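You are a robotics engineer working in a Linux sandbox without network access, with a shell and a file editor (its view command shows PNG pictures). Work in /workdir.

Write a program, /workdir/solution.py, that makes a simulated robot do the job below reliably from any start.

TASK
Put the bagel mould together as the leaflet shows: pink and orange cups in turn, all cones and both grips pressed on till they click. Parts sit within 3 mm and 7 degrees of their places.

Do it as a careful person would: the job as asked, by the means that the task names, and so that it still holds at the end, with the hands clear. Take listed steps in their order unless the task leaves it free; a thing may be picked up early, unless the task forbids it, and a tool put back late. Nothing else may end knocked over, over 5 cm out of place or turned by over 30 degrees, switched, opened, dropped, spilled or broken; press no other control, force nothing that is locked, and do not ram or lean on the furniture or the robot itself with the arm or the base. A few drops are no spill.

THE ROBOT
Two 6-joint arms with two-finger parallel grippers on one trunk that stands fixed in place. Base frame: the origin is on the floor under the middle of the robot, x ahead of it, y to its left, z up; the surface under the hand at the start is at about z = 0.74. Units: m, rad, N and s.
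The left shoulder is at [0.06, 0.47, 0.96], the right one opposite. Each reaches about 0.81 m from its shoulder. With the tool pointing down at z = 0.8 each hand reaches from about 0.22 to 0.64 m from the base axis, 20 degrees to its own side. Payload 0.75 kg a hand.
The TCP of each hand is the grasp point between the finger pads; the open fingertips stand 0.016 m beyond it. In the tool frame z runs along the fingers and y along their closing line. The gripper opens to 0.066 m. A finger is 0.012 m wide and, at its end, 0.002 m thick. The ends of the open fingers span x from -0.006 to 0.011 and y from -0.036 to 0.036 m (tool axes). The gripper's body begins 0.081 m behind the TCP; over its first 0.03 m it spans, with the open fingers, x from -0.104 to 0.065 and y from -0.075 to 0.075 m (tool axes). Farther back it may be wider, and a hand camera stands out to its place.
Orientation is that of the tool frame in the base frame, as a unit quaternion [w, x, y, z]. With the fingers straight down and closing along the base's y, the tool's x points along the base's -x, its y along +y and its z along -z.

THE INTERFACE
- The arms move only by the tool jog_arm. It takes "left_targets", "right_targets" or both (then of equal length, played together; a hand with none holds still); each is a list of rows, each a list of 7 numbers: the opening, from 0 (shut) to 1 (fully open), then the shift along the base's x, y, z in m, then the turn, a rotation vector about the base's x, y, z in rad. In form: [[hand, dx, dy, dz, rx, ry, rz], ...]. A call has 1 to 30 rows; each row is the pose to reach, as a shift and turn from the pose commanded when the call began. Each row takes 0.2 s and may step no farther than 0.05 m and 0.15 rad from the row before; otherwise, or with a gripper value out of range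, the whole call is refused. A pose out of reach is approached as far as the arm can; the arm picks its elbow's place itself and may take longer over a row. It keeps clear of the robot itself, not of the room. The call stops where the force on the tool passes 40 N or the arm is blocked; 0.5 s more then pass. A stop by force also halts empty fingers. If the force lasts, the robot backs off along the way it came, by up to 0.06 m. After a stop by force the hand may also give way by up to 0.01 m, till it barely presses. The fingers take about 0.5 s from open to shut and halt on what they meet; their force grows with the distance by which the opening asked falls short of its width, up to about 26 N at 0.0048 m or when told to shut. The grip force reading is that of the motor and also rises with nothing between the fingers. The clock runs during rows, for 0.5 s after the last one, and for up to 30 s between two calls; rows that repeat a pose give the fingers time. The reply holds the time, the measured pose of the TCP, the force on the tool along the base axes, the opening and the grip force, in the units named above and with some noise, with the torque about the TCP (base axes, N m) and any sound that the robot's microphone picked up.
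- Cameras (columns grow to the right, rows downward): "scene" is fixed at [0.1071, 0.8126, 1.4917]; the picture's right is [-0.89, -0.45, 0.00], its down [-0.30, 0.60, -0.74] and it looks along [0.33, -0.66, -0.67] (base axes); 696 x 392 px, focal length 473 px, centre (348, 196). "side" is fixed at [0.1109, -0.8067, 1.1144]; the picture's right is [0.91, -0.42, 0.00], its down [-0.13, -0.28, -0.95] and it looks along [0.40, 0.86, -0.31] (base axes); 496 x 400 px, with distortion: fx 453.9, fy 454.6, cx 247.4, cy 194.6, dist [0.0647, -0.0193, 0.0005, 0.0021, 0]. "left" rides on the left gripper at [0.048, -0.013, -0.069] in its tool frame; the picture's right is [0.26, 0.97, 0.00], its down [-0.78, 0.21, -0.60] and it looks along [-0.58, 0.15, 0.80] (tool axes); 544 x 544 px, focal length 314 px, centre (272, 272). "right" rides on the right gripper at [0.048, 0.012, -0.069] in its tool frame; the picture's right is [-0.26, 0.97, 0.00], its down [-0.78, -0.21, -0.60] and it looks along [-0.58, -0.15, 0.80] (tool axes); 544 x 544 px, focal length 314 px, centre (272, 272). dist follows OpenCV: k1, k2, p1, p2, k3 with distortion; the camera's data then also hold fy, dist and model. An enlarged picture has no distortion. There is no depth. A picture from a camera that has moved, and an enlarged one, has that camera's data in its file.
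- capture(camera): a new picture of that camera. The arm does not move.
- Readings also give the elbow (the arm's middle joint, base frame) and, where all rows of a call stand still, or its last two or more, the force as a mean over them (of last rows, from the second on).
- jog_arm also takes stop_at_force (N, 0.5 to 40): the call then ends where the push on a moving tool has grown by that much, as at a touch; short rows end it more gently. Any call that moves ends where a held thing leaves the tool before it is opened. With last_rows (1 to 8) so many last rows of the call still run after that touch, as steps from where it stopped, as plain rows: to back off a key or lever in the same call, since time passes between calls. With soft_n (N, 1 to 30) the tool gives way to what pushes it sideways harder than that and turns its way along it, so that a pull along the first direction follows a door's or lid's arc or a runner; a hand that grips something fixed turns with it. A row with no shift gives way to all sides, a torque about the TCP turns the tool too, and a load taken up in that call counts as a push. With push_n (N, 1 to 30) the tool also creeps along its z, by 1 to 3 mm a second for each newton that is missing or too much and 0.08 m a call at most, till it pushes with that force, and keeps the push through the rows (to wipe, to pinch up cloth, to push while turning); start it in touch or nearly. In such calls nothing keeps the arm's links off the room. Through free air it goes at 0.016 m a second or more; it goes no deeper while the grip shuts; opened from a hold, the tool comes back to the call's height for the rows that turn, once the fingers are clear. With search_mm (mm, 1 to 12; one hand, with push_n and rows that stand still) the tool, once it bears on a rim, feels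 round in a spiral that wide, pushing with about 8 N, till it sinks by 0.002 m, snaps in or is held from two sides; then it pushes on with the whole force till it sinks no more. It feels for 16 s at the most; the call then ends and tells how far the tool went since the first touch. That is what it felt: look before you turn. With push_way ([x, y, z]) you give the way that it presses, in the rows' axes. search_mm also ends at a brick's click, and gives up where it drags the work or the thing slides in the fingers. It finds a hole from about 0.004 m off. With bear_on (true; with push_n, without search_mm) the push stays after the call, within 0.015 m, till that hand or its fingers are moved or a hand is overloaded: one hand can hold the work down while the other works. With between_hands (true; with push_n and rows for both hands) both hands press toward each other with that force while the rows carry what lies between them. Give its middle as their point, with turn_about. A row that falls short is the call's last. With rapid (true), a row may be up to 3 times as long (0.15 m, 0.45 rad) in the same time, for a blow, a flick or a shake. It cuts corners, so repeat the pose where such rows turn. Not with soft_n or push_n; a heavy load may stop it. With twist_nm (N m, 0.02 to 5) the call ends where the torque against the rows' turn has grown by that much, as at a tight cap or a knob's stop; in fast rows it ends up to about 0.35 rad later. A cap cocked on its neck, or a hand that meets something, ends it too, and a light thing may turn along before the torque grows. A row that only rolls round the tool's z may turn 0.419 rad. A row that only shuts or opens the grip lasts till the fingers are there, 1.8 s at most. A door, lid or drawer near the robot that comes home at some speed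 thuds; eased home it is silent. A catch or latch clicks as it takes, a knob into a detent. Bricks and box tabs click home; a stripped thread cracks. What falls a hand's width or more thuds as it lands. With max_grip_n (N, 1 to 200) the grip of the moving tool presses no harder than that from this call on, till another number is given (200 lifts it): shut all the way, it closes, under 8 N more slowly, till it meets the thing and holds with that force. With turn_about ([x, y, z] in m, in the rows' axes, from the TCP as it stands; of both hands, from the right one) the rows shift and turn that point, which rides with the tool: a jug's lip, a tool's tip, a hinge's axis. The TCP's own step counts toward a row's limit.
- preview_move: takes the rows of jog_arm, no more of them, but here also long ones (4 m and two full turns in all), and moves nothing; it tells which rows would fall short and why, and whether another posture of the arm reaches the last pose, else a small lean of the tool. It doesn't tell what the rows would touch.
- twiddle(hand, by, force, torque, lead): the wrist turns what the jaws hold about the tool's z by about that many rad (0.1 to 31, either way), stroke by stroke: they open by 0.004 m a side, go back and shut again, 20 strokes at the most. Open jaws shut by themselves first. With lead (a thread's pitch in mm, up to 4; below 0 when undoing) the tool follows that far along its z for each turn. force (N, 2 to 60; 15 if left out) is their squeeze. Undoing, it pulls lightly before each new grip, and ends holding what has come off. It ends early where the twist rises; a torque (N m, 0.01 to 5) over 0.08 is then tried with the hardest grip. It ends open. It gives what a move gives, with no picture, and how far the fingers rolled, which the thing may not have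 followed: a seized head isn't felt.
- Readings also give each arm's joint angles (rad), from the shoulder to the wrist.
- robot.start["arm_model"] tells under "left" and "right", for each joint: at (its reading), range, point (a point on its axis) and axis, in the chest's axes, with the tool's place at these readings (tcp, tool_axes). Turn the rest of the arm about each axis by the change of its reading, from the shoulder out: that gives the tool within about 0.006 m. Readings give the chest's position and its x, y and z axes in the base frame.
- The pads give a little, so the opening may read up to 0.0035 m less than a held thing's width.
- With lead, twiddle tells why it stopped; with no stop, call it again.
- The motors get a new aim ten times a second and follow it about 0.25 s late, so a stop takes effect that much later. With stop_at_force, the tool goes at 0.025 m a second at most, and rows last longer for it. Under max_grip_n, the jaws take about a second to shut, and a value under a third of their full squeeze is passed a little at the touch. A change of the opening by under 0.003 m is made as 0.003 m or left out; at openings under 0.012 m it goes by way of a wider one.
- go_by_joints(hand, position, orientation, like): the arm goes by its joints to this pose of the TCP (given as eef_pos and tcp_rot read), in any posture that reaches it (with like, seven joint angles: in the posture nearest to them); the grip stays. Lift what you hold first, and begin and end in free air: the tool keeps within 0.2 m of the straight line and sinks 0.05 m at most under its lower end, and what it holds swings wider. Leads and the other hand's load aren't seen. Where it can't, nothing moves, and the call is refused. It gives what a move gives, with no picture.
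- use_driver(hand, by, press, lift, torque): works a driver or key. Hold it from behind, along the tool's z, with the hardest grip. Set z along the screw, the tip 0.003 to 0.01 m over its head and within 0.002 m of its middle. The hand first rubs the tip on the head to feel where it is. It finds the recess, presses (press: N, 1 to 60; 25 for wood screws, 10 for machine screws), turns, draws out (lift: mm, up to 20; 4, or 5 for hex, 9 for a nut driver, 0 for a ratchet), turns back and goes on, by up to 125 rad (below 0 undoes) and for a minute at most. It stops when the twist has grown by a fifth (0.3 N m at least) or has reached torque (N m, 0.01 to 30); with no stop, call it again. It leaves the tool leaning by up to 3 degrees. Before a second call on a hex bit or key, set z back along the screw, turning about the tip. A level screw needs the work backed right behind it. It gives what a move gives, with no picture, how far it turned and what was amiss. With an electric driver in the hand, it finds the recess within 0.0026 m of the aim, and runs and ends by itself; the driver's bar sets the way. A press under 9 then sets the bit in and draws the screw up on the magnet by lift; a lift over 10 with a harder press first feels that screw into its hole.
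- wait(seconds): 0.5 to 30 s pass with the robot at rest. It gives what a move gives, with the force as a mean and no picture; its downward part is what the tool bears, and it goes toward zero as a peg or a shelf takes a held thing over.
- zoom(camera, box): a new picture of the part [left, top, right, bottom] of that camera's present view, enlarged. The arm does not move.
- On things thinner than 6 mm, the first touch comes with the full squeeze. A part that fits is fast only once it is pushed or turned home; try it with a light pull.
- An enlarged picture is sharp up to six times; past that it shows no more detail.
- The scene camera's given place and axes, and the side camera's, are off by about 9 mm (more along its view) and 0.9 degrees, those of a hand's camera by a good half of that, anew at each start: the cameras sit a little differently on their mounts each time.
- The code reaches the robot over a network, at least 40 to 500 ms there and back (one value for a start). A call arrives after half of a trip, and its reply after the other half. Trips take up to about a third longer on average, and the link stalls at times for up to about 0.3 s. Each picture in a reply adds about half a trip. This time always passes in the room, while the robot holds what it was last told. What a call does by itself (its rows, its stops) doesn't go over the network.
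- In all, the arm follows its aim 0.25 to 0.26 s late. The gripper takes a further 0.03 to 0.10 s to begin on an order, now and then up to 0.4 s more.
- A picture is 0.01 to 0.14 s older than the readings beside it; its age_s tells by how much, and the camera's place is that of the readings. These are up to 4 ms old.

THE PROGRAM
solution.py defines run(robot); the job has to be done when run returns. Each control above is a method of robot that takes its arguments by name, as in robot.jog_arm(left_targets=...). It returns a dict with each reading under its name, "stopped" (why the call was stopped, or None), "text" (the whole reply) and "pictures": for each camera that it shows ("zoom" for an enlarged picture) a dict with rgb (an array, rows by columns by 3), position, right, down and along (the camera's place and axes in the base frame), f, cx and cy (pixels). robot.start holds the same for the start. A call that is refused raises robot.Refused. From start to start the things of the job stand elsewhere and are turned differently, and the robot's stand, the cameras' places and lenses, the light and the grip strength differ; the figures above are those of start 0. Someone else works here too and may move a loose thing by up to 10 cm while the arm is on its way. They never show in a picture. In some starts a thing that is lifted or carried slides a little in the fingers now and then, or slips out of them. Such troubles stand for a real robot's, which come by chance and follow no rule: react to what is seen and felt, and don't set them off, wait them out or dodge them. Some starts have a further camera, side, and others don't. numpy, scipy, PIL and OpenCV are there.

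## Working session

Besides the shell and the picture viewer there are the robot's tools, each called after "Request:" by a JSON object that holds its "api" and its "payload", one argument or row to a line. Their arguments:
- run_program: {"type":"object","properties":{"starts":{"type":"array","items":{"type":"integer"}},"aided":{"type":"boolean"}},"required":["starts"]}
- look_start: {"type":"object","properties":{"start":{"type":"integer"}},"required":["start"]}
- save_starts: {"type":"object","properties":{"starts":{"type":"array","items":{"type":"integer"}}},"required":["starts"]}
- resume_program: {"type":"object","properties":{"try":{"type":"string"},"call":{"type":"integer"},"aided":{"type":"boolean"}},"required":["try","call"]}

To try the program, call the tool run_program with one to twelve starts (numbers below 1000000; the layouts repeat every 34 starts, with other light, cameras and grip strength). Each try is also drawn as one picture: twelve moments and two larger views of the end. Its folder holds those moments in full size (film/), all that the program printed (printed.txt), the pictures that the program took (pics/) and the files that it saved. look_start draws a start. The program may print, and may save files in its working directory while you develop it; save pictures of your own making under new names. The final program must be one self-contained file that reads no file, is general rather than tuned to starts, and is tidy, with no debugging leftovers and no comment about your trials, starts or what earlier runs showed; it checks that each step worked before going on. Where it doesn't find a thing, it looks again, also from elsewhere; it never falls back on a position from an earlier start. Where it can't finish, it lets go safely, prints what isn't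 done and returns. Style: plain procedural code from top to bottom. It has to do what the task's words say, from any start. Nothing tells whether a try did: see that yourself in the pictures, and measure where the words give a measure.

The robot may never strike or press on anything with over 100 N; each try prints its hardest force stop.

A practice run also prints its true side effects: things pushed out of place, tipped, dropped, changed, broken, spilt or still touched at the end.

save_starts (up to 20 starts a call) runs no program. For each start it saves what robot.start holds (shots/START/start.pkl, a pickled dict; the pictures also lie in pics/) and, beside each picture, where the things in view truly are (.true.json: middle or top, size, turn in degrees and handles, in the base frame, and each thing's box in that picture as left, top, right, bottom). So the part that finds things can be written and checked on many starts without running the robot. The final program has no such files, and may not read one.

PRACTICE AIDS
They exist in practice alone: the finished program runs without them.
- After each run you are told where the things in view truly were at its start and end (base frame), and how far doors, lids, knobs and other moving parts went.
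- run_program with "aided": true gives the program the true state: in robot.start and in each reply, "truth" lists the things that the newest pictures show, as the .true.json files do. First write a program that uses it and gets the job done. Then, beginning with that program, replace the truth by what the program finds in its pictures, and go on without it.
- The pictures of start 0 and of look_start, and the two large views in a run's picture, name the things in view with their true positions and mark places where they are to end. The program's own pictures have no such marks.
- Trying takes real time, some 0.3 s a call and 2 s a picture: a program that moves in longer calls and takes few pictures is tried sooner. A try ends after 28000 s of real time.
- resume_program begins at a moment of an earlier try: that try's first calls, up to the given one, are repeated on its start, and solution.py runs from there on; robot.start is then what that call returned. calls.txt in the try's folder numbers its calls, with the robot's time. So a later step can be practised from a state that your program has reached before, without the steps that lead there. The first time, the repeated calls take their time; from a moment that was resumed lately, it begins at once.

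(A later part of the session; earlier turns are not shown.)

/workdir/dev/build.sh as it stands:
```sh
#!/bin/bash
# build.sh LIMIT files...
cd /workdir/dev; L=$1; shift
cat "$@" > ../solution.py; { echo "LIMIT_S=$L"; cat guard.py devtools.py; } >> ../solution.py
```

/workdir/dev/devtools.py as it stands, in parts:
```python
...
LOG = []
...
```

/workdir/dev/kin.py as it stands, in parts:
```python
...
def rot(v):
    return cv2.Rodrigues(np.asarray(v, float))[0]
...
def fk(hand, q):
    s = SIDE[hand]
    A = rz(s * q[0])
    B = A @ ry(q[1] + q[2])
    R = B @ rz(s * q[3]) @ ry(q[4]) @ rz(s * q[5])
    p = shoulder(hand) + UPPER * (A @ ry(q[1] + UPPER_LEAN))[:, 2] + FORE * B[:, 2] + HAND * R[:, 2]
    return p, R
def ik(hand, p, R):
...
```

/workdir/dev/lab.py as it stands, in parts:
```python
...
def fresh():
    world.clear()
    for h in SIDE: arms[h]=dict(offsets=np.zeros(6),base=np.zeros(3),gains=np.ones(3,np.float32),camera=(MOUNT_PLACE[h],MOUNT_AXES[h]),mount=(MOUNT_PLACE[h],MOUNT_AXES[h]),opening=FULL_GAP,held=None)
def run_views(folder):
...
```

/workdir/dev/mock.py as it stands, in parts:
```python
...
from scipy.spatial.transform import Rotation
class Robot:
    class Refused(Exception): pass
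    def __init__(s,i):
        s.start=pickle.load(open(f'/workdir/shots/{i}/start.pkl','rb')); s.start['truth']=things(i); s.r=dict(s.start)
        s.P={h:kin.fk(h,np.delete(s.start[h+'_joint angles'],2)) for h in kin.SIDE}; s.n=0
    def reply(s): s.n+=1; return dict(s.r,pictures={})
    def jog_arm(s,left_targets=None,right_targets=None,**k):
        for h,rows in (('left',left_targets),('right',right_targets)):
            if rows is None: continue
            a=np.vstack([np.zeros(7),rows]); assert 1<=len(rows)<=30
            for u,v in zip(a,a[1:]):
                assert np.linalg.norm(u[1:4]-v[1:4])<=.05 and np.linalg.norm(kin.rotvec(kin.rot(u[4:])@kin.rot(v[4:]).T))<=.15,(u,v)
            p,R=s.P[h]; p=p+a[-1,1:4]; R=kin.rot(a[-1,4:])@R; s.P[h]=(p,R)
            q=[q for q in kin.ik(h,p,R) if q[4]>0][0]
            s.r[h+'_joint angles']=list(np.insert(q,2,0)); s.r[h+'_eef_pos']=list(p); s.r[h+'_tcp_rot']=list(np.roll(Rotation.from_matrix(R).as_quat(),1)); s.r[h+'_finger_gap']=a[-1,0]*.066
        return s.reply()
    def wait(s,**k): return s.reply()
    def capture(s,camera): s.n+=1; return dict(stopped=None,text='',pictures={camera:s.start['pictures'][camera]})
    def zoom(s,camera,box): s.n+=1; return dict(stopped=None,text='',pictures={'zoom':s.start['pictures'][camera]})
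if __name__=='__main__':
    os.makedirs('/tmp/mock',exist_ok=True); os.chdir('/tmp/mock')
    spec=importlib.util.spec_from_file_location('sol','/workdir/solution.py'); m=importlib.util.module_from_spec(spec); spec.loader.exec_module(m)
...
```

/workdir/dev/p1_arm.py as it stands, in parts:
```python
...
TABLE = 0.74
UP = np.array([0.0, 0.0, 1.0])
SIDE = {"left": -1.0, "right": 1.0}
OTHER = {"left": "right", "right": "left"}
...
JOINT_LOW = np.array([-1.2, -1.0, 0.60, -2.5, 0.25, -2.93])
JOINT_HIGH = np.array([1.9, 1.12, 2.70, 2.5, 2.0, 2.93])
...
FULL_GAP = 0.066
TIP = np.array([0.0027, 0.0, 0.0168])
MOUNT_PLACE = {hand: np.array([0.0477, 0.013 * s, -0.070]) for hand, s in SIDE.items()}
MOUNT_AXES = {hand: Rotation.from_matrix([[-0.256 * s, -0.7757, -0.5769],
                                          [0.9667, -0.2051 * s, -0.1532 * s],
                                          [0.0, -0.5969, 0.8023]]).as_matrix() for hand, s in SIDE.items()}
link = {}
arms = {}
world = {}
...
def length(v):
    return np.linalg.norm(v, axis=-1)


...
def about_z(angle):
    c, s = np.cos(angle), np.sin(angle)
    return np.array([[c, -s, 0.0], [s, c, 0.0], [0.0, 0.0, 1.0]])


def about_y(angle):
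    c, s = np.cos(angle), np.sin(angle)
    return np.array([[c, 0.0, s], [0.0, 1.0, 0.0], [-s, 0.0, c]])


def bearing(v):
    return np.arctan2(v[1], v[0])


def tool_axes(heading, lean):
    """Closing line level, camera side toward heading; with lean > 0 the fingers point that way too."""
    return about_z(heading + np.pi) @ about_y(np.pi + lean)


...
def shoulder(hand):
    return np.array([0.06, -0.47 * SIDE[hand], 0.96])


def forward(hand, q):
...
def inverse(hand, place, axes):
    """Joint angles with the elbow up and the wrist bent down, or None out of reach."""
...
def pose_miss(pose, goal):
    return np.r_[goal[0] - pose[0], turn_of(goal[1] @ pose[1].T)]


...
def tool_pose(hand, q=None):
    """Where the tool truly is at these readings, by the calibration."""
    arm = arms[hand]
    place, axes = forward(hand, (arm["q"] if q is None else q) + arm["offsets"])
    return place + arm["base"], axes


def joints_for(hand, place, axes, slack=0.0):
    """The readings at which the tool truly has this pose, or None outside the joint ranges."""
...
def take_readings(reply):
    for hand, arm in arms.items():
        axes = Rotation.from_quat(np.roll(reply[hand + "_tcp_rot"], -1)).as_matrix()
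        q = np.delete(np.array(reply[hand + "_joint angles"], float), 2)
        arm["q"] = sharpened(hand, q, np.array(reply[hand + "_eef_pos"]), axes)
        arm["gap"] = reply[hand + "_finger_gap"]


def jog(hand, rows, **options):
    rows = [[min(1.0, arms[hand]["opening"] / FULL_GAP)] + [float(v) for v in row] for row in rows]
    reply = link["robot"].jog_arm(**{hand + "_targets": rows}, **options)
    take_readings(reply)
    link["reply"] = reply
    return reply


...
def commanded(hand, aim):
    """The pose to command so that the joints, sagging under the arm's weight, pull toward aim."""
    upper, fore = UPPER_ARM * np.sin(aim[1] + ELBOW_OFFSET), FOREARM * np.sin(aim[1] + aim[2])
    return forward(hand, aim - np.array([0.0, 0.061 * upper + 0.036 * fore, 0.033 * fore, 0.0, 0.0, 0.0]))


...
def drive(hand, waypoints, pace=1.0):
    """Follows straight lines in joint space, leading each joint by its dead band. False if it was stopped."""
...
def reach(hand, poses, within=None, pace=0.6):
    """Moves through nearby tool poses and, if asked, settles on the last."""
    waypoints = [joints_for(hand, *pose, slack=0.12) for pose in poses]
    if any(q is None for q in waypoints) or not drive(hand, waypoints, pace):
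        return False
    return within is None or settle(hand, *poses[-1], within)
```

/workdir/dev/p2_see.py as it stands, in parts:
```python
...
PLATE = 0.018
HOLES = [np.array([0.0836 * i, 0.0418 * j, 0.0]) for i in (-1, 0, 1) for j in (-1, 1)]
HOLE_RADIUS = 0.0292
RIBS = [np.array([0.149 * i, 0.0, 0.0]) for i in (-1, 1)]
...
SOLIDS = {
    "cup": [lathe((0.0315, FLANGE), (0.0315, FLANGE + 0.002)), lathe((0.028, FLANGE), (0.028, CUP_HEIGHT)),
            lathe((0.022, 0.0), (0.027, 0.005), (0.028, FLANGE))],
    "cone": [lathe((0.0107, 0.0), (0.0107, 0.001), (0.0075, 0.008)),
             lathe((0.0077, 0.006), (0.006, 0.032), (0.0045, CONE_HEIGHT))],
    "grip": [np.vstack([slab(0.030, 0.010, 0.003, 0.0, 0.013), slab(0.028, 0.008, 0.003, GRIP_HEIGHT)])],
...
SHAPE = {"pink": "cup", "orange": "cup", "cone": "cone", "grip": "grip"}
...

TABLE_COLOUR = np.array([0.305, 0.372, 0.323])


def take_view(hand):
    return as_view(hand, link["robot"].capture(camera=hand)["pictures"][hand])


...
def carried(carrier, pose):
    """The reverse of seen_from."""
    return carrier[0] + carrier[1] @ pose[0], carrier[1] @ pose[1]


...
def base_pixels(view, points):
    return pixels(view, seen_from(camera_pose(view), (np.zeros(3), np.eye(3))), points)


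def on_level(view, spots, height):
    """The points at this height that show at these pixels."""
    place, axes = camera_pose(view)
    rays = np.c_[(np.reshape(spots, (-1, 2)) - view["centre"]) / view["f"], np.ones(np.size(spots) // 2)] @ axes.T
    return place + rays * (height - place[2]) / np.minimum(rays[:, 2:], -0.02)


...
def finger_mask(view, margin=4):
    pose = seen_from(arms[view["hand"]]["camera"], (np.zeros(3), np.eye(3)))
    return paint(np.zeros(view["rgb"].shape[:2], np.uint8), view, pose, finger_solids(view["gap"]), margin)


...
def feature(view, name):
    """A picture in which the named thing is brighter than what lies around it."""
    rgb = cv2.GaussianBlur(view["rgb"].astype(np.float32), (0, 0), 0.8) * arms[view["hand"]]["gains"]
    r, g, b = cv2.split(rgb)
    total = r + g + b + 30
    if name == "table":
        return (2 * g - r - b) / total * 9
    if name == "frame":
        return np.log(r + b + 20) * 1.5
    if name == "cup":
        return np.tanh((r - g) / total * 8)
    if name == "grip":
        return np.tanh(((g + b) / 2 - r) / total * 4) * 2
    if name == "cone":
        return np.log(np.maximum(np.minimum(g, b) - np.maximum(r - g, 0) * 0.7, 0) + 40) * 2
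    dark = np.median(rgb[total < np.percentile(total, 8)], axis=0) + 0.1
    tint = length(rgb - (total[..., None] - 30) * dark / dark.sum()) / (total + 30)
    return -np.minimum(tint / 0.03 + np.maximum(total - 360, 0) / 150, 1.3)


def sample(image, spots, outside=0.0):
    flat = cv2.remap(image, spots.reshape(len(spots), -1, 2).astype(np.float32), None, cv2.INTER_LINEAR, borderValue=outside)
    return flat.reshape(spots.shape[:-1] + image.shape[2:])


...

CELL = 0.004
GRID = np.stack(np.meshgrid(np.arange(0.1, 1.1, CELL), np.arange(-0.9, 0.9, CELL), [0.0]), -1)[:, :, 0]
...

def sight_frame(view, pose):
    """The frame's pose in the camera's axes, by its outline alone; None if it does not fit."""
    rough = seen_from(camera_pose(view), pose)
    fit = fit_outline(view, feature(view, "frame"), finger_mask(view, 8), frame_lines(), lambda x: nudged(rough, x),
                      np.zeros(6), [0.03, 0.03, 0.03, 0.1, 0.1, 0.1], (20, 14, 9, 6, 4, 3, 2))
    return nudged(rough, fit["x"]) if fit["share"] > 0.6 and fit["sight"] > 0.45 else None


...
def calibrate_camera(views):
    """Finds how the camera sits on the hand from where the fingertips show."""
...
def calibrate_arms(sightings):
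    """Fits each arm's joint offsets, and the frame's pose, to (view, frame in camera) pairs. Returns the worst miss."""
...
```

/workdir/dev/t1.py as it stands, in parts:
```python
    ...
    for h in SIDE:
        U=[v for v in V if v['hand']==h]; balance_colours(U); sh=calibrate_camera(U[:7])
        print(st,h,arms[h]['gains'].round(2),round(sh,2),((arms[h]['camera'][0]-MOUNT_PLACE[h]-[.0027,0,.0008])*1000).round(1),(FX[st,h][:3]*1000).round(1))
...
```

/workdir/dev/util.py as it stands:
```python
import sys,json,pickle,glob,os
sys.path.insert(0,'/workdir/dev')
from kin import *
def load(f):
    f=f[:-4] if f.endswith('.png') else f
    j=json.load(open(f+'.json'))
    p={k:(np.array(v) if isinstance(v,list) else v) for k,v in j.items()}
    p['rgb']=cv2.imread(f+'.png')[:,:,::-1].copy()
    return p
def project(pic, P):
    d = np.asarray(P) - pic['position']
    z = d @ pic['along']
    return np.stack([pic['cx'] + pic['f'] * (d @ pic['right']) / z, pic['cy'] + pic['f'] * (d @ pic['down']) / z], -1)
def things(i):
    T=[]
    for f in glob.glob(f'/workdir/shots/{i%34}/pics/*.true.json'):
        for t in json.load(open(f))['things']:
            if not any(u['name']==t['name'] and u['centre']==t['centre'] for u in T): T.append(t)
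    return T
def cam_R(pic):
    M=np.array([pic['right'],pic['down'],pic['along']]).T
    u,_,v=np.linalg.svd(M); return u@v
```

View /workdir/v/a.jpg

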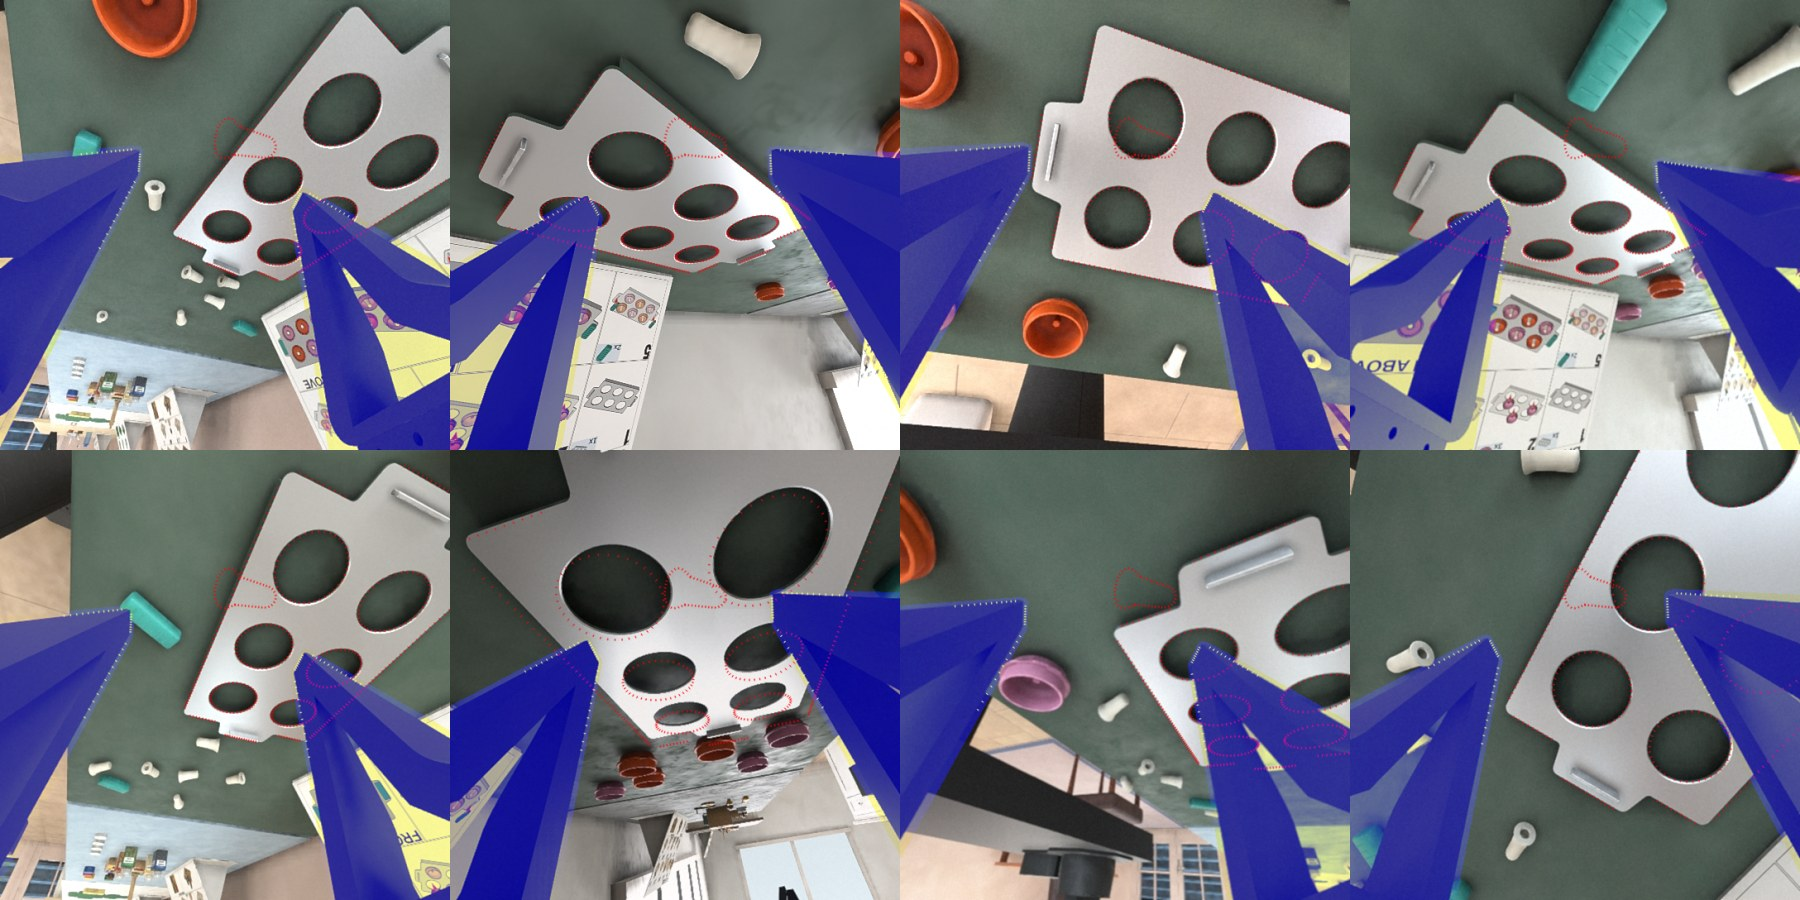

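```bash
cd /workdir/dev && python3 - <<'E'
s=open('p2_see.py').read()
s=s.replace('TABLE_COLOUR = np.array([0.305, 0.372, 0.323])\n\n\n','')
s=s.replace(' * arms[view["hand"]]["gains"]','')
s=s.replace('''    if name == "table":
        return (2 * g - r - b) / total * 9
''','')
a=s.index('CELL = 0.004'); b=s.index('def sight_frame')
s=s[:a]+'''CELL = 0.002
GRID = np.stack(np.meshgrid(np.arange(0.1, 1.1, CELL), np.arange(-0.9, 0.9, CELL), [0.0]), -1)[:, :, 0]


def cell_of(points):
    return (points[..., :2] - GRID[0, 0, :2]) / CELL


def from_above(view, image, height, margin=4):
    """The image on the level grid; zero where it shows nothing."""
    return sample(np.where(finger_mask(view, margin), 0, image).astype(np.float32), base_pixels(view, GRID + height * UP))


def table_colour(view):
    """The usual colour of the table in this picture."""
    spots = np.mgrid[4:view["rgb"].shape[0]:8, 4:view["rgb"].shape[1]:8].reshape(2, -1)
    places = on_level(view, spots[::-1].T, TABLE)
    colours = view["rgb"][tuple(spots)].astype(float)
    green = colours[:, 1] / (colours.sum(1) + 30)
    usable = (finger_mask(view, 20)[tuple(spots)] == 0) & (colours[:, 1] < 1.5 * colours[:, 0])
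    weight = usable * (0.01 + (abs(places[:, 0] - 0.5) < 0.25) * (abs(places[:, 1]) < 0.65))
    order = np.argsort(green)
    rank = np.cumsum(weight[order]) / weight.sum()
    return np.median(colours[order][(rank > 0.6) & (rank < 0.95) & usable[order]], axis=0)


def frame_stencil(yaw):
    grid = np.stack(np.meshgrid(*[np.arange(-48, 49) * 2 * CELL] * 2, [0.0]), -1)[:, :, 0] @ about_z(yaw)
    x, y = abs(grid[..., 0]), abs(grid[..., 1])
    plate = ((x < 0.134) & (y < 0.092)) | ((x < 0.16) & (y < 0.036))
    holes = np.any([length(grid - hole) < HOLE_RADIUS for hole in HOLES], axis=0)
    return (np.where(plate & ~holes, 1.0, np.where(holes, -1.2, -0.6)) * ((x < 0.17) & (y < 0.115))).astype(np.float32)


def spot_frame(view):
    """The frame's rough pose, sought all over a picture."""
    r, _, b = table_colour(view)
    bright = np.clip((feature(view, "frame") - np.log(r + b + 20) * 1.5 - 0.4) * 5, -1, 1)
    plan = from_above(view, np.where(feature(view, "cup") > 0.35, -1.0, bright), TABLE + PLATE, 20)[::2, ::2].copy()
    finds = [(cv2.minMaxLoc(cv2.matchTemplate(plan, frame_stencil(yaw), cv2.TM_CCORR)), yaw) for yaw in np.radians(np.arange(0, 180, 4))]
    (_, _, _, (column, row)), yaw = max(finds, key=lambda find: find[0][1])
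    return GRID[2 * (row + 48), 2 * (column + 48)] + (TABLE + PLATE) * UP, about_z(yaw)


'''+s[b:]
open('p2_see.py','w').write(s)
E
cat > p4_plan.py <<'E'


# ---------------------------------------------------------------- keeping clear

BODY = np.array([(x, y, -0.075) for x in (-0.022, 0.022) for y in np.linspace(-0.075, 0.075, 11)]
                + [(x, y, z) for y in (-0.026, -0.009, 0.009, 0.026)
                   for x, z in ((0.038, -0.07), (0.055, -0.071), (0.066, -0.083), (0.066, -0.11), (-0.04, -0.08), (-0.06, -0.082),
                                (-0.08, -0.086), (-0.107, -0.096), (-0.107, -0.135))])
FINGER = np.vstack([np.linspace(tip, root, 8) for tip, root in (
    ((0.005, 0, 0), (0.02, 0.005, -0.065)), ((0.005, 0.002, 0), (0.02, 0.028, -0.065)),
    ((-0.005, 0, 0), (-0.032, 0.005, -0.065)), ((-0.005, 0.002, 0), (-0.032, 0.028, -0.065)))]) + TIP
TRAVEL_HEIGHT = TABLE + 0.052


def hand_points(gap):
    finger = FINGER + [0.0, gap / 2, 0.0]
    return np.vstack([finger, finger * [1, -1, 1], BODY])


def disc(radius):
    return cv2.getStructuringElement(cv2.MORPH_ELLIPSE, (2 * int(round(radius / CELL)) + 1,) * 2)


def heights(skip=(), margin=0.004):
    """The height of everything on the table, but for the things to skip."""
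    tops = np.full(GRID.shape[:2], TABLE, np.float32)
    things = [world["frame"]] + [part for part in world["parts"] if not part.get("held")]
    pieces = [piece @ thing["pose"][1].T + thing["pose"][0] for thing in things if not any(thing is other for other in skip)
              for piece in SOLIDS[SHAPE.get(thing["kind"], "frame")]]
    for piece in sorted(pieces, key=lambda piece: piece[:, 2].max()):
        cv2.fillConvexPoly(tops, cv2.convexHull(np.round(cell_of(piece)).astype(np.int32)), float(piece[:, 2].max()))
    return np.maximum(cv2.dilate(tops, disc(margin)), world["room"])


def height_under(tops, points):
    cells = np.clip(np.round(cell_of(points)).astype(int), 0, [tops.shape[1] - 1, tops.shape[0] - 1])
    return tops[cells[..., 1], cells[..., 0]]


def clearance(tops, pose, points):
    placed = points @ pose[1].T + pose[0]
    return (placed[:, 2] - height_under(tops, placed)).min()


def folds_in(q):
    """Whether the bracket on the hand would come near the forearm."""
    bracket = about_y(q[4]) @ about_z(q[5]) @ np.array([[-0.107, -0.107], [-0.024, 0.024], [0.062, 0.062]])
    return bool(((bracket[2] < 0.03) & (length(bracket[:2].T) < 0.05)).any())


def strain(q):
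    """How near a posture is to the ends of the joints' ranges."""
    ease = np.minimum(q - JOINT_LOW, JOINT_HIGH - q) / [0.1, 0.15, 0.35, 1.2, 0.4, 0.3]
    return (np.maximum(1 - ease, 0) ** 2).sum()


def posture(hand, pose, gap, tops, room=0.0005):
    """The readings for a tool pose, or None if it is out of reach or touches something."""
    q = joints_for(hand, *pose)
    if q is None or folds_in(q + arms[hand]["offsets"]) or clearance(tops, pose, hand_points(gap)) < room:
        return None
    return q


def moving_points(hand):
    arm = arms[hand]
    points = hand_points(arm["gap"])
    if arm["held"] is None:
        return points
    place, axes = arm["hold"]
    return np.vstack([points] + [piece[::4] @ axes.T + place for piece in SOLIDS[SHAPE[arm["held"]["kind"]]]])


def raised(hand, q, points):
    """The posture straight above this one in which the hand and its load clear all parts."""
    place, axes = tool_pose(hand, q)
    lift = TRAVEL_HEIGHT - (points @ axes[2] + place[2]).min()
    above = joints_for(hand, place + lift * UP, axes, slack=0.2) if lift > 0.002 else q
    return q - [0, lift / 0.5, 0, 0, 0, 0] if above is None else above


def park_joints(hand):
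    return np.array([0.0, -0.2, 1.95, 0.0, 1.35, 0.0])


def travel(hand, goal):
    """Up, across and down to a posture, with the other arm out of the way."""
    other = OTHER[hand]
    if abs(arms[other]["q"] - park_joints(other)).max() > 0.1 and not cross(other, park_joints(other)):
        return False
    return cross(hand, goal)


def cross(hand, goal):
    points, tops = moving_points(hand), np.maximum(heights(margin=0.01), TRAVEL_HEIGHT - 0.018)
    start, end = raised(hand, arms[hand]["q"], points), raised(hand, goal, points)

    def headroom(path):
        return min(-1.0 if folds_in(q) else clearance(tops, tool_pose(hand, q), points)
                   for a, b in zip(path, path[1:]) for q in np.linspace(a, b, int(abs(b - a).max() / 0.05) + 3)[1:-1])

    paths = [[start, end]]
    for lift in (0.05, 0.12, 0.25, 0.45):
        over = np.array([0, -lift, 0, 0, 0, 0])
        bend = np.array([0, -lift, lift, 0, -lift, 0])
        paths += [[start, (start + end) / 2 + over, end], [start, 0.85 * start + 0.15 * end + over, 0.15 * start + 0.85 * end + over, end],
                  [start, start + over + bend * [0, 1, 1, 0, 0.3, 0], end + over + bend * [0, 1, 1, 0, 0.3, 0], end]]
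    path = next((path for path in paths if headroom(path) > 0.008), None) or max(paths, key=headroom)
    path = [arms[hand]["q"]] + path + [goal]
    return drive(hand, [b for a, b in zip(path, path[1:]) if abs(b - a).max() > 1e-6] or [goal])


# ---------------------------------------------------------------- looking

def viewing_pose(hand, point, heading, lean, distance, tilt=0.36):
    """The tool pose whose camera has the point just beyond the fingertips, at this distance."""
    axes = tool_axes(heading, lean)
    ray = np.array([-np.sin(tilt), -0.1 * SIDE[hand], np.cos(tilt)])
    return point - axes @ (MOUNT_PLACE[hand] + distance * ray), axes


def overviews(hand):
    """Pictures straight down on this arm's half of the table, from the outside in."""
    views, s = [], SIDE[hand]
    for x, y, way in ((0.46, 0.40, -1), (0.46, 0.47, 1), (0.47, 0.15, 1)):
        axes = tool_axes(way * s * np.pi / 2, 0.6)
        q = joints_for(hand, np.array([x, -s * y, 1.15]) - axes @ MOUNT_PLACE[hand], axes, slack=0.1)
        arms[hand]["opening"] = FULL_GAP
        if q is not None and travel(hand, q):
            views.append(take_view(hand))
    return views


def frame_views(hand, angles):
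    """Pictures of the frame with the wrist turned in different ways."""
    centre, tops = world["frame"]["pose"][0], np.maximum(heights(margin=0.02), TABLE + 0.05)
    toward, views = bearing(centre - shoulder(hand)), []
    for swing, lean in angles:
        poses = [viewing_pose(hand, centre - back * about_z(toward)[:, 0], toward - SIDE[hand] * swing, lean, distance, 0.28)
                 for back in (0.0, 0.05, 0.1) for distance in (0.22, 0.27, 0.32)]
        q = next((q for q in (posture(hand, pose, FULL_GAP, tops, 0.02) for pose in poses) if q is not None), None)
        if q is not None and travel(hand, q):
            views.append(take_view(hand))
    return views
E
cat > e4.py <<'E'

def run(robot):
    link['robot']=robot; world.update(parts=[],room=np.full(GRID.shape[:2],TABLE,np.float32),frame=dict(kind='frame',pose=(np.array([.5,0,.758]),np.eye(3))))
    for h in SIDE: arms[h]=dict(offsets=np.zeros(6),base=np.zeros(3),camera=(MOUNT_PLACE[h],MOUNT_AXES[h]),mount=(MOUNT_PLACE[h],MOUNT_AXES[h]),opening=FULL_GAP,held=None)
    take_readings(robot.start)
    for a in arms.values(): a['aim']=a['q']
    T=robot.start['truth']; T=T['things'] if isinstance(T,dict) else T
    lf=[t for t in T if t['name']=='leaflet']; c=lf[0]['centre'] if lf else [.76,0,0]
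    world['room']=(TABLE+np.clip((GRID[...,0]-c[0]+.125)*2.5,0,.3)*(abs(GRID[...,1]-c[1])<.24)).astype(np.float32)
    V={}; S=[]
    for h in ('right','left'):
        V[h]=overviews(h); print(h,len(V[h]),round(calibrate_camera(V[h]),2))
        for v in V[h][1:]:
            p=spot_frame(v); s=sight_frame(v,p)
            if s is not None: S.append((v,s)); world['frame']['pose']=p
    print('sightings',len(S))
    if not S: return
    print(calibrate_arms(S).round(1),world['frame']['pose'][0].round(3))
    for h,ang in (('left',[(-1.7,.1),(np.pi,-.3),(np.pi,.2),(1.7,.5),(.6,.2)]),('right',[(-1.7,.1),(np.pi,-.3),(np.pi,.2),(1.7,.5),(.6,.2)])):
        for v in frame_views(h,ang):
            s=sight_frame(v,world['frame']['pose'])
            if s is None: s=sight_frame(v,spot_frame(v))
            if s is not None: S.append((v,s))
        print(h,calibrate_arms(S).round(1),world['frame']['pose'][0].round(3))
    kinds={'pink ring cup':'pink','orange ring cup':'orange','centre cone':'cone','end grip':'grip'}
    for t in T:
        if t['name'] in kinds:
            k=kinds[t['name']]; c=np.array([*t['centre'][:2],TABLE])
            world['parts'].append(dict(kind=k if k!='cone' else 'orange',true=k,pose=(c,about_z(np.radians(t['yaw'])+np.pi/2))))
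    import os
    st=int(''.join(ch for ch in os.getcwd().split('start')[-1] if ch.isdigit()) or 0) if 'start' in os.getcwd() else int(robot.start['left_eef_pos'][0]*1e4)
    def closeups(h,c,leans,box=150):
        tops=heights(); n=0
        for lean in leans:
            best=None
            for hd in np.radians(np.arange(0,360,15)):
                pose=viewing_pose(h,c,hd,lean,.125,.33); q=posture(h,pose,FULL_GAP,tops,.012)
                if q is not None:
                    cost=strain(q)+abs(q-arms[h]['q']).max()*.2
                    if best is None or cost<best[0]: best=(cost,q)
            if best and travel(h,best[1]):
                print('miss',((tool_pose(h)[0]-tool_pose(h,best[1])[0])*1000).round(1),((arms[h]['q']-best[1])*1000).round())
                u=base_pixels(take_view(h),c); u=np.clip(u,box,544-box); robot.zoom(camera=h,box=[int(u[0]-box),int(u[1]-box),int(u[0]-box)+2*box,int(u[1]-box)+2*box])
    def near(h,k): return min([p for p in world['parts'] if p['true'] in k],key=lambda p:abs(length(p['pose'][0][:2]-shoulder(h)[:2])-.45))['pose'][0]
    closeups('right',near('right',['cone'])+.01*UP,(.5,-.5),90)
    closeups('right',near('right',['grip'])+.01*UP,(-.5,),120)
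    closeups('right',min([carried(world['frame']['pose'],(r,np.eye(3)))[0] for r in RIBS],key=lambda p:length(p-shoulder('right'))),(.3,-.6),140)
    # press test
    h='right'; tops=heights(margin=.05)
    spots=[p for p in GRID[::15,::15].reshape(-1,3) if .34<p[0]<.6 and -.45<p[1]<0 and height_under(tops,p)<TABLE+.001]
    p=min(spots,key=lambda p:abs(length(p[:2]-shoulder(h)[:2])-.55))+TABLE*UP; tops=heights()
    b=bearing(p-shoulder(h)); lean=.4*(st%2)
    for hd in (b+.5,b-.5,b+1,b-1,b+np.pi):
        axes=tool_axes(hd,lean); place=p-axes@TIP+.005*np.sin(lean)*UP
        q=posture(h,(place+.01*UP,axes),.01,tops)
        if q is not None: break
    if q is not None:
        arms[h]['opening']=0.0; travel(h,joints_for(h,place+.03*UP,axes,.1))
        n=len(LOG); ok=reach(h,[(place+.008*UP,axes)],.0005); print('settle',ok,len(LOG)-n,(pose_miss((place+.008*UP,axes),tool_pose(h))*1000).round(1),'lean',lean,'q',arms[h]['q'].round(2))
        a0=arms[h]['aim']; q0=arms[h]['q']; pl,ax=commanded(h,a0); last=0
        for d in (.004,.008,.012,.018,.026,.036,.05):
            r=jog(h,[[0,0,last-d,0,0,0],[0,0,last-d,0,0,0]]); last=d
            print(d,'tool',((tool_pose(h)[0]-place)*1000).round(1),'F',r['right_force'],'dcmd',((inverse(h,pl-d*UP,ax)-inverse(h,pl,ax))*1000).round(),'dq',((arms[h]['q']-q0)*1000).round(),r['stopped'])
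            if r['stopped'] or abs(r['right_force'][2])>28: break
        arms[h]['aim']=a0+inverse(h,pl-last*UP,ax)-inverse(h,pl,ax)
    closeups('left',near('left',['pink','orange'])+.015*UP,(.4,-.6),140)
    travel('left',park_joints('left'))
E
sed -i 's/gains=np.ones(3,np.float32),//' lab.py; ./build.sh 900 p1_arm.py p2_see.py p4_plan.py e4.py; sed -i 's/; balance_colours(U)//; s/arms\[h\]\[.gains.\].round(2),//' t1.py; timeout 300 python3 t1.py | grep -v '^\['; python3 - <<'E'
from lab import *
fresh()
for h in SIDE:
    print(forward(h,park_joints(h)))
    s=SIDE[h]
    for x, y, way in ((0.46, 0.40, -1), (0.46, 0.47, 1), (0.47, 0.15, 1)):
        axes = tool_axes(way * s * np.pi / 2, 0.6); print(joints_for(h, np.array([x, -s * y, 1.15]) - axes @ MOUNT_PLACE[h], axes).round(2))
E
```

```text
0 left 0.94 [ 0.2  1.4 -7.5] [-0.2  0.5 -6.9]
0 right 0.95 [-4.4 -3.2  3. ] [-4.6 -2.5  3.7]
17 3.905242681503296
6 left 0.96 [-5.2  2.7  3.2] [-5.2  2.8  3.3]
6 right 0.94 [ 4.5 -0.6 -9.1] [ 4.2 -1.  -8.9]
17 3.727719783782959
12 left 0.97 [-0.2  2.8  0.1] [-0.8  2.6  1. ]
12 right 0.92 [-6.8 -3.2  3. ] [-7.  -3.1  3.2]
17 3.4991567134857178
27 left 0.91 [-2.3  4.9 -0.1] [-3.1  5.3  1.2]
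27 right 0.94 [-5.2 -2.5 -0. ] [-5.1 -3.2  0.5]
14 3.526668071746826
(array([0.36270816, 0.47      , 1.01283795]), array([[-0.99913515,  0.        ,  0.04158066],
       [ 0.        ,  1.        ,  0.        ],
       [-0.04158066,  0.        , -0.99913515]]))
[ 0.42  0.32  1.23 -0.56  1.81 -1.23]
[-0.28  0.15  1.48  0.58  1.68  1.3 ]
[0.48 0.31 1.26 0.54 1.31 1.98]
(array([ 0.36270816, -0.47      ,  1.01283795]), array([[-0.99913515,  0.        ,  0.04158066],
       [ 0.        ,  1.        ,  0.        ],
       [-0.04158066,  0.        , -0.99913515]]))
[ 0.42  0.32  1.23 -0.56  1.81 -1.23]
[-0.28  0.15  1.48  0.58  1.68  1.3 ]
[0.48 0.31 1.26 0.54 1.31 1.98]
```

```bash
cd /workdir && timeout 100 python3 dev/mock.py 6 12 2>&1 | tail -20
```

```text
                         ~~~~~~^^^^^^^^^
  File "/workdir/solution.py", line 641, in travel
    return cross(hand, goal)
  File "/workdir/solution.py", line 660, in cross
    return drive(hand, [b for a, b in zip(path, path[1:]) if abs(b - a).max() > 1e-6] or [goal])
  File "/workdir/solution.py", line 208, in drive
    if not play(hand, aims[1:]):
           ~~~~^^^^^^^^^^^^^^^^
  File "/workdir/solution.py", line 188, in play
    if jog(hand, [pose_miss(origin, commanded(hand, aim)) for aim in batch], **options)["stopped"]:
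       ~~~^^^^^^^^^^^^^^^^^^^^^^^^^^^^^^^^^^^^^^^^^^^^^^^^^^^^^^^^^^^^^^^^^^^^^^^^^^^^^
  File "/workdir/solution.py", line 158, in jog
    reply = link["robot"].jog_arm(**{hand + "_targets": rows}, **options)
  File "/workdir/solution.py", line 773, in g
    t = _tm.time(); r = f(**kw); self.n += 1
                        ~^^^^^^
  File "/workdir/dev/mock.py", line 20, in jog_arm
    q=[q for q in kin.ik(h,p,R) if q[4]>0][0]
      ~~~~~~~~~~~~~~~~~~~~~~~~~~~~~~~~~~~~^^^
IndexError: list index out of range
```

```bash
cd /workdir && python3 - <<'E'
s=open('dev/mock.py').read()
s=s.replace("s.P={h:kin.fk(h,np.delete(s.start[h+'_joint angles'],2)) for h in kin.SIDE}; s.n=0","s.q={h:np.delete(s.start[h+'_joint angles'],2) for h in kin.SIDE}; s.P={h:kin.fk(h,s.q[h]-sag(s.q[h])) for h in kin.SIDE}; s.n=0")
s=s.replace("""            p,R=s.P[h]; p=p+a[-1,1:4]; R=kin.rot(a[-1,4:])@R; s.P[h]=(p,R)
            q=[q for q in kin.ik(h,p,R) if q[4]>0][0]
""","""            for row in a[1:]:
                p,R=s.P[h]; p=p+row[1:4]; R=kin.rot(row[4:])@R
                c=[q for q in kin.ik(h,p,R) if q[4]>0][0]; c=c+sag(c); s.q[h]=np.clip(s.q[h],c-BAND,c+BAND)
            s.P[h]=(p,R); q=s.q[h]; p,R=kin.fk(h,q)
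""")
s=s.replace("class Robot:","""BAND=np.array([3,23,9,3.4,4,3.5])*1e-3
def sag(q):
    u,f=.306*np.sin(q[1]+.1974),.3*np.sin(q[1]+q[2]); return np.array([0,.065*u+.04*f,.03*f,0,0.001,0])
class Robot:""")
s=s.replace("def capture(s,camera): s.n+=1; return dict(stopped=None,text='',pictures={camera:s.start['pictures'][camera]})","""def capture(s,camera):
        from ffit import MOUNT_T,MOUNT_R
        s.n+=1; p,R=kin.fk(camera,s.q[camera]); C=R@MOUNT_R[camera]
        return dict(stopped=None,text='',pictures={camera:dict(s.start['pictures'][camera],position=p+R@MOUNT_T[camera],right=C[:,0],down=C[:,1],along=C[:,2])})""")
open('dev/mock.py','w').write(s)
E
sed 's/    if not S: return/    world["frame"]["pose"]=(np.array([*T[0]["centre"][:2],.758]),about_z(np.radians(T[0]["yaw"]))); globals()["calibrate_arms"]=lambda S:np.zeros(1)/' solution.py > /tmp/s.py; cp solution.py /tmp/real.py; cp /tmp/s.py solution.py; timeout 100 python3 dev/mock.py 6 12 2>&1 | tail -42; cp /tmp/real.py solution.py
```

```text
left [0.] [ 0.495 -0.069  0.758]
right [0.] [ 0.495 -0.069  0.758]
miss [0.2 0.6 3.2] [ 1. -8.  1. -3.  3.  1.]
miss [ 0.  -0.2 -0.1] [-0.  0.  0. -0.  0. -2.]
miss [ 0.2 -0.4 -0. ] [-1.  1. -1. -0.  1. -0.]
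miss [-0.   0.3  0.2] [ 0.  0. -1.  1.  0.  1.]
miss [-0.3 -0.3 -0.3] [-0.  0.  1. -0.  0. -2.]
settle True 1 [ 0.1 -0.2 -0.   0.1  0.  -0.4] lean 0.4 q [0.12 0.69 1.63 0.45 0.53 2.2 ]
0.004 tool [-0.2 -0.2  3.8] F [1.0, -0.7, -0.1] dcmd [ 0.  9. -1.  6. -8. -7.] dq [-0.  9.  0.  6. -8. -7.] None
0.008 tool [-0.5 -0.2 -0.5] F [1.0, -0.7, -0.1] dcmd [  0.  18.  -1.  13. -15. -15.] dq [  0.  18.   0.  13. -15. -15.] None
0.012 tool [-0.9 -0.3 -4.8] F [1.0, -0.7, -0.1] dcmd [  0.  27.  -2.  20. -22. -23.] dq [  0.  28.   0.  20. -22. -23.] None
0.018 tool [ -1.6  -0.3 -11.3] F [1.0, -0.7, -0.1] dcmd [  0.  41.  -4.  30. -33. -34.] dq [  0.  42.   0.  30. -33. -34.] None
0.026 tool [ -2.8  -0.4 -20.1] F [1.0, -0.7, -0.1] dcmd [  0.  60.  -7.  44. -47. -50.] dq [ -0.  60.   0.  44. -47. -50.] None
0.036 tool [ -4.8  -0.6 -31.4] F [1.0, -0.7, -0.1] dcmd [  0.  84. -11.  63. -64. -71.] dq [  0.  85.   0.  63. -64. -71.] None
0.05 tool [ -7.2  -0.9 -46.8] F [1.0, -0.7, -0.1] dcmd [   0.  118.  -20.   90.  -87. -101.] dq [   0.  119.   -3.   90.  -87. -101.] None
miss [-0.4 -0.4  1.5] [ 0. -4.  1.  3.  1. -1.]
miss [0.1 0.1 0. ] [-0.  0. -0. -1.  0. -2.]
real 3 in calls 0 calls 67 cpu 4
mock calls 67
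right 3 0.88
left 3 0.85
sightings 2
[0.] [0.476 0.068 0.758]
left [0.] [0.476 0.068 0.758]
right [0.] [0.476 0.068 0.758]
miss [0.2 0.1 3. ] [ 1. -5. -1. -2.  6. -1.]
miss [ 0.2 -0.1  0.1] [-0. -0. -0. -1. -0. -1.]
miss [-0.2  0.1  0.1] [ 0. -0.  0.  0.  0.  0.]
miss [-0.1  0.1  0. ] [ 1. -0.  1. -2. -1.  3.]
miss [-0.2 -0.3 -0.3] [-0.  0.  1.  1.  0. -2.]
settle True 1 [ 0.  -0.  -0.   0.1  0.1 -0. ] lean 0.4 q [0.17 0.71 1.59 0.43 0.54 2.21]
0.004 tool [-0.2 -0.   3.8] F [0.5, 0.0, 0.1] dcmd [ 0.  9. -1.  6. -8. -7.] dq [-0.  9. -0.  6. -8. -7.] None
0.008 tool [-0.5 -0.1 -0.5] F [0.5, 0.0, 0.1] dcmd [  0.  18.  -1.  12. -15. -14.] dq [ -0.  18.  -0.  12. -15. -14.] None
0.012 tool [-0.9 -0.1 -4.8] F [0.5, 0.0, 0.1] dcmd [  0.  27.  -2.  18. -22. -21.] dq [  0.  27.  -0.  18. -22. -21.] None
0.018 tool [ -1.6  -0.3 -11.3] F [0.5, 0.0, 0.1] dcmd [  0.  41.  -4.  28. -33. -32.] dq [ -0.  41.  -0.  28. -33. -32.] None
0.026 tool [ -2.8  -0.4 -20.1] F [0.5, 0.0, 0.1] dcmd [  0.  59.  -7.  41. -47. -47.] dq [ -0.  60.  -0.  41. -47. -47.] None
0.036 tool [ -4.7  -0.7 -31.4] F [0.5, 0.0, 0.1] dcmd [  0.  83. -11.  57. -64. -66.] dq [ -0.  83.  -0.  58. -64. -66.] None
0.05 tool [ -7.1  -1.1 -46.9] F [0.5, 0.0, 0.1] dcmd [  0. 117. -20.  82. -86. -93.] dq [ -0. 117.  -3.  82. -86. -93.] None
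miss [-0.2 -0.1  1.5] [ 1. -5.  4. -2. -2.  2.]
miss [ 0.  -0.2  0.1] [ 0.  0. -0.  0.  0.  2.]
real 3 in calls 0 calls 134 cpu 7
mock calls 67
```

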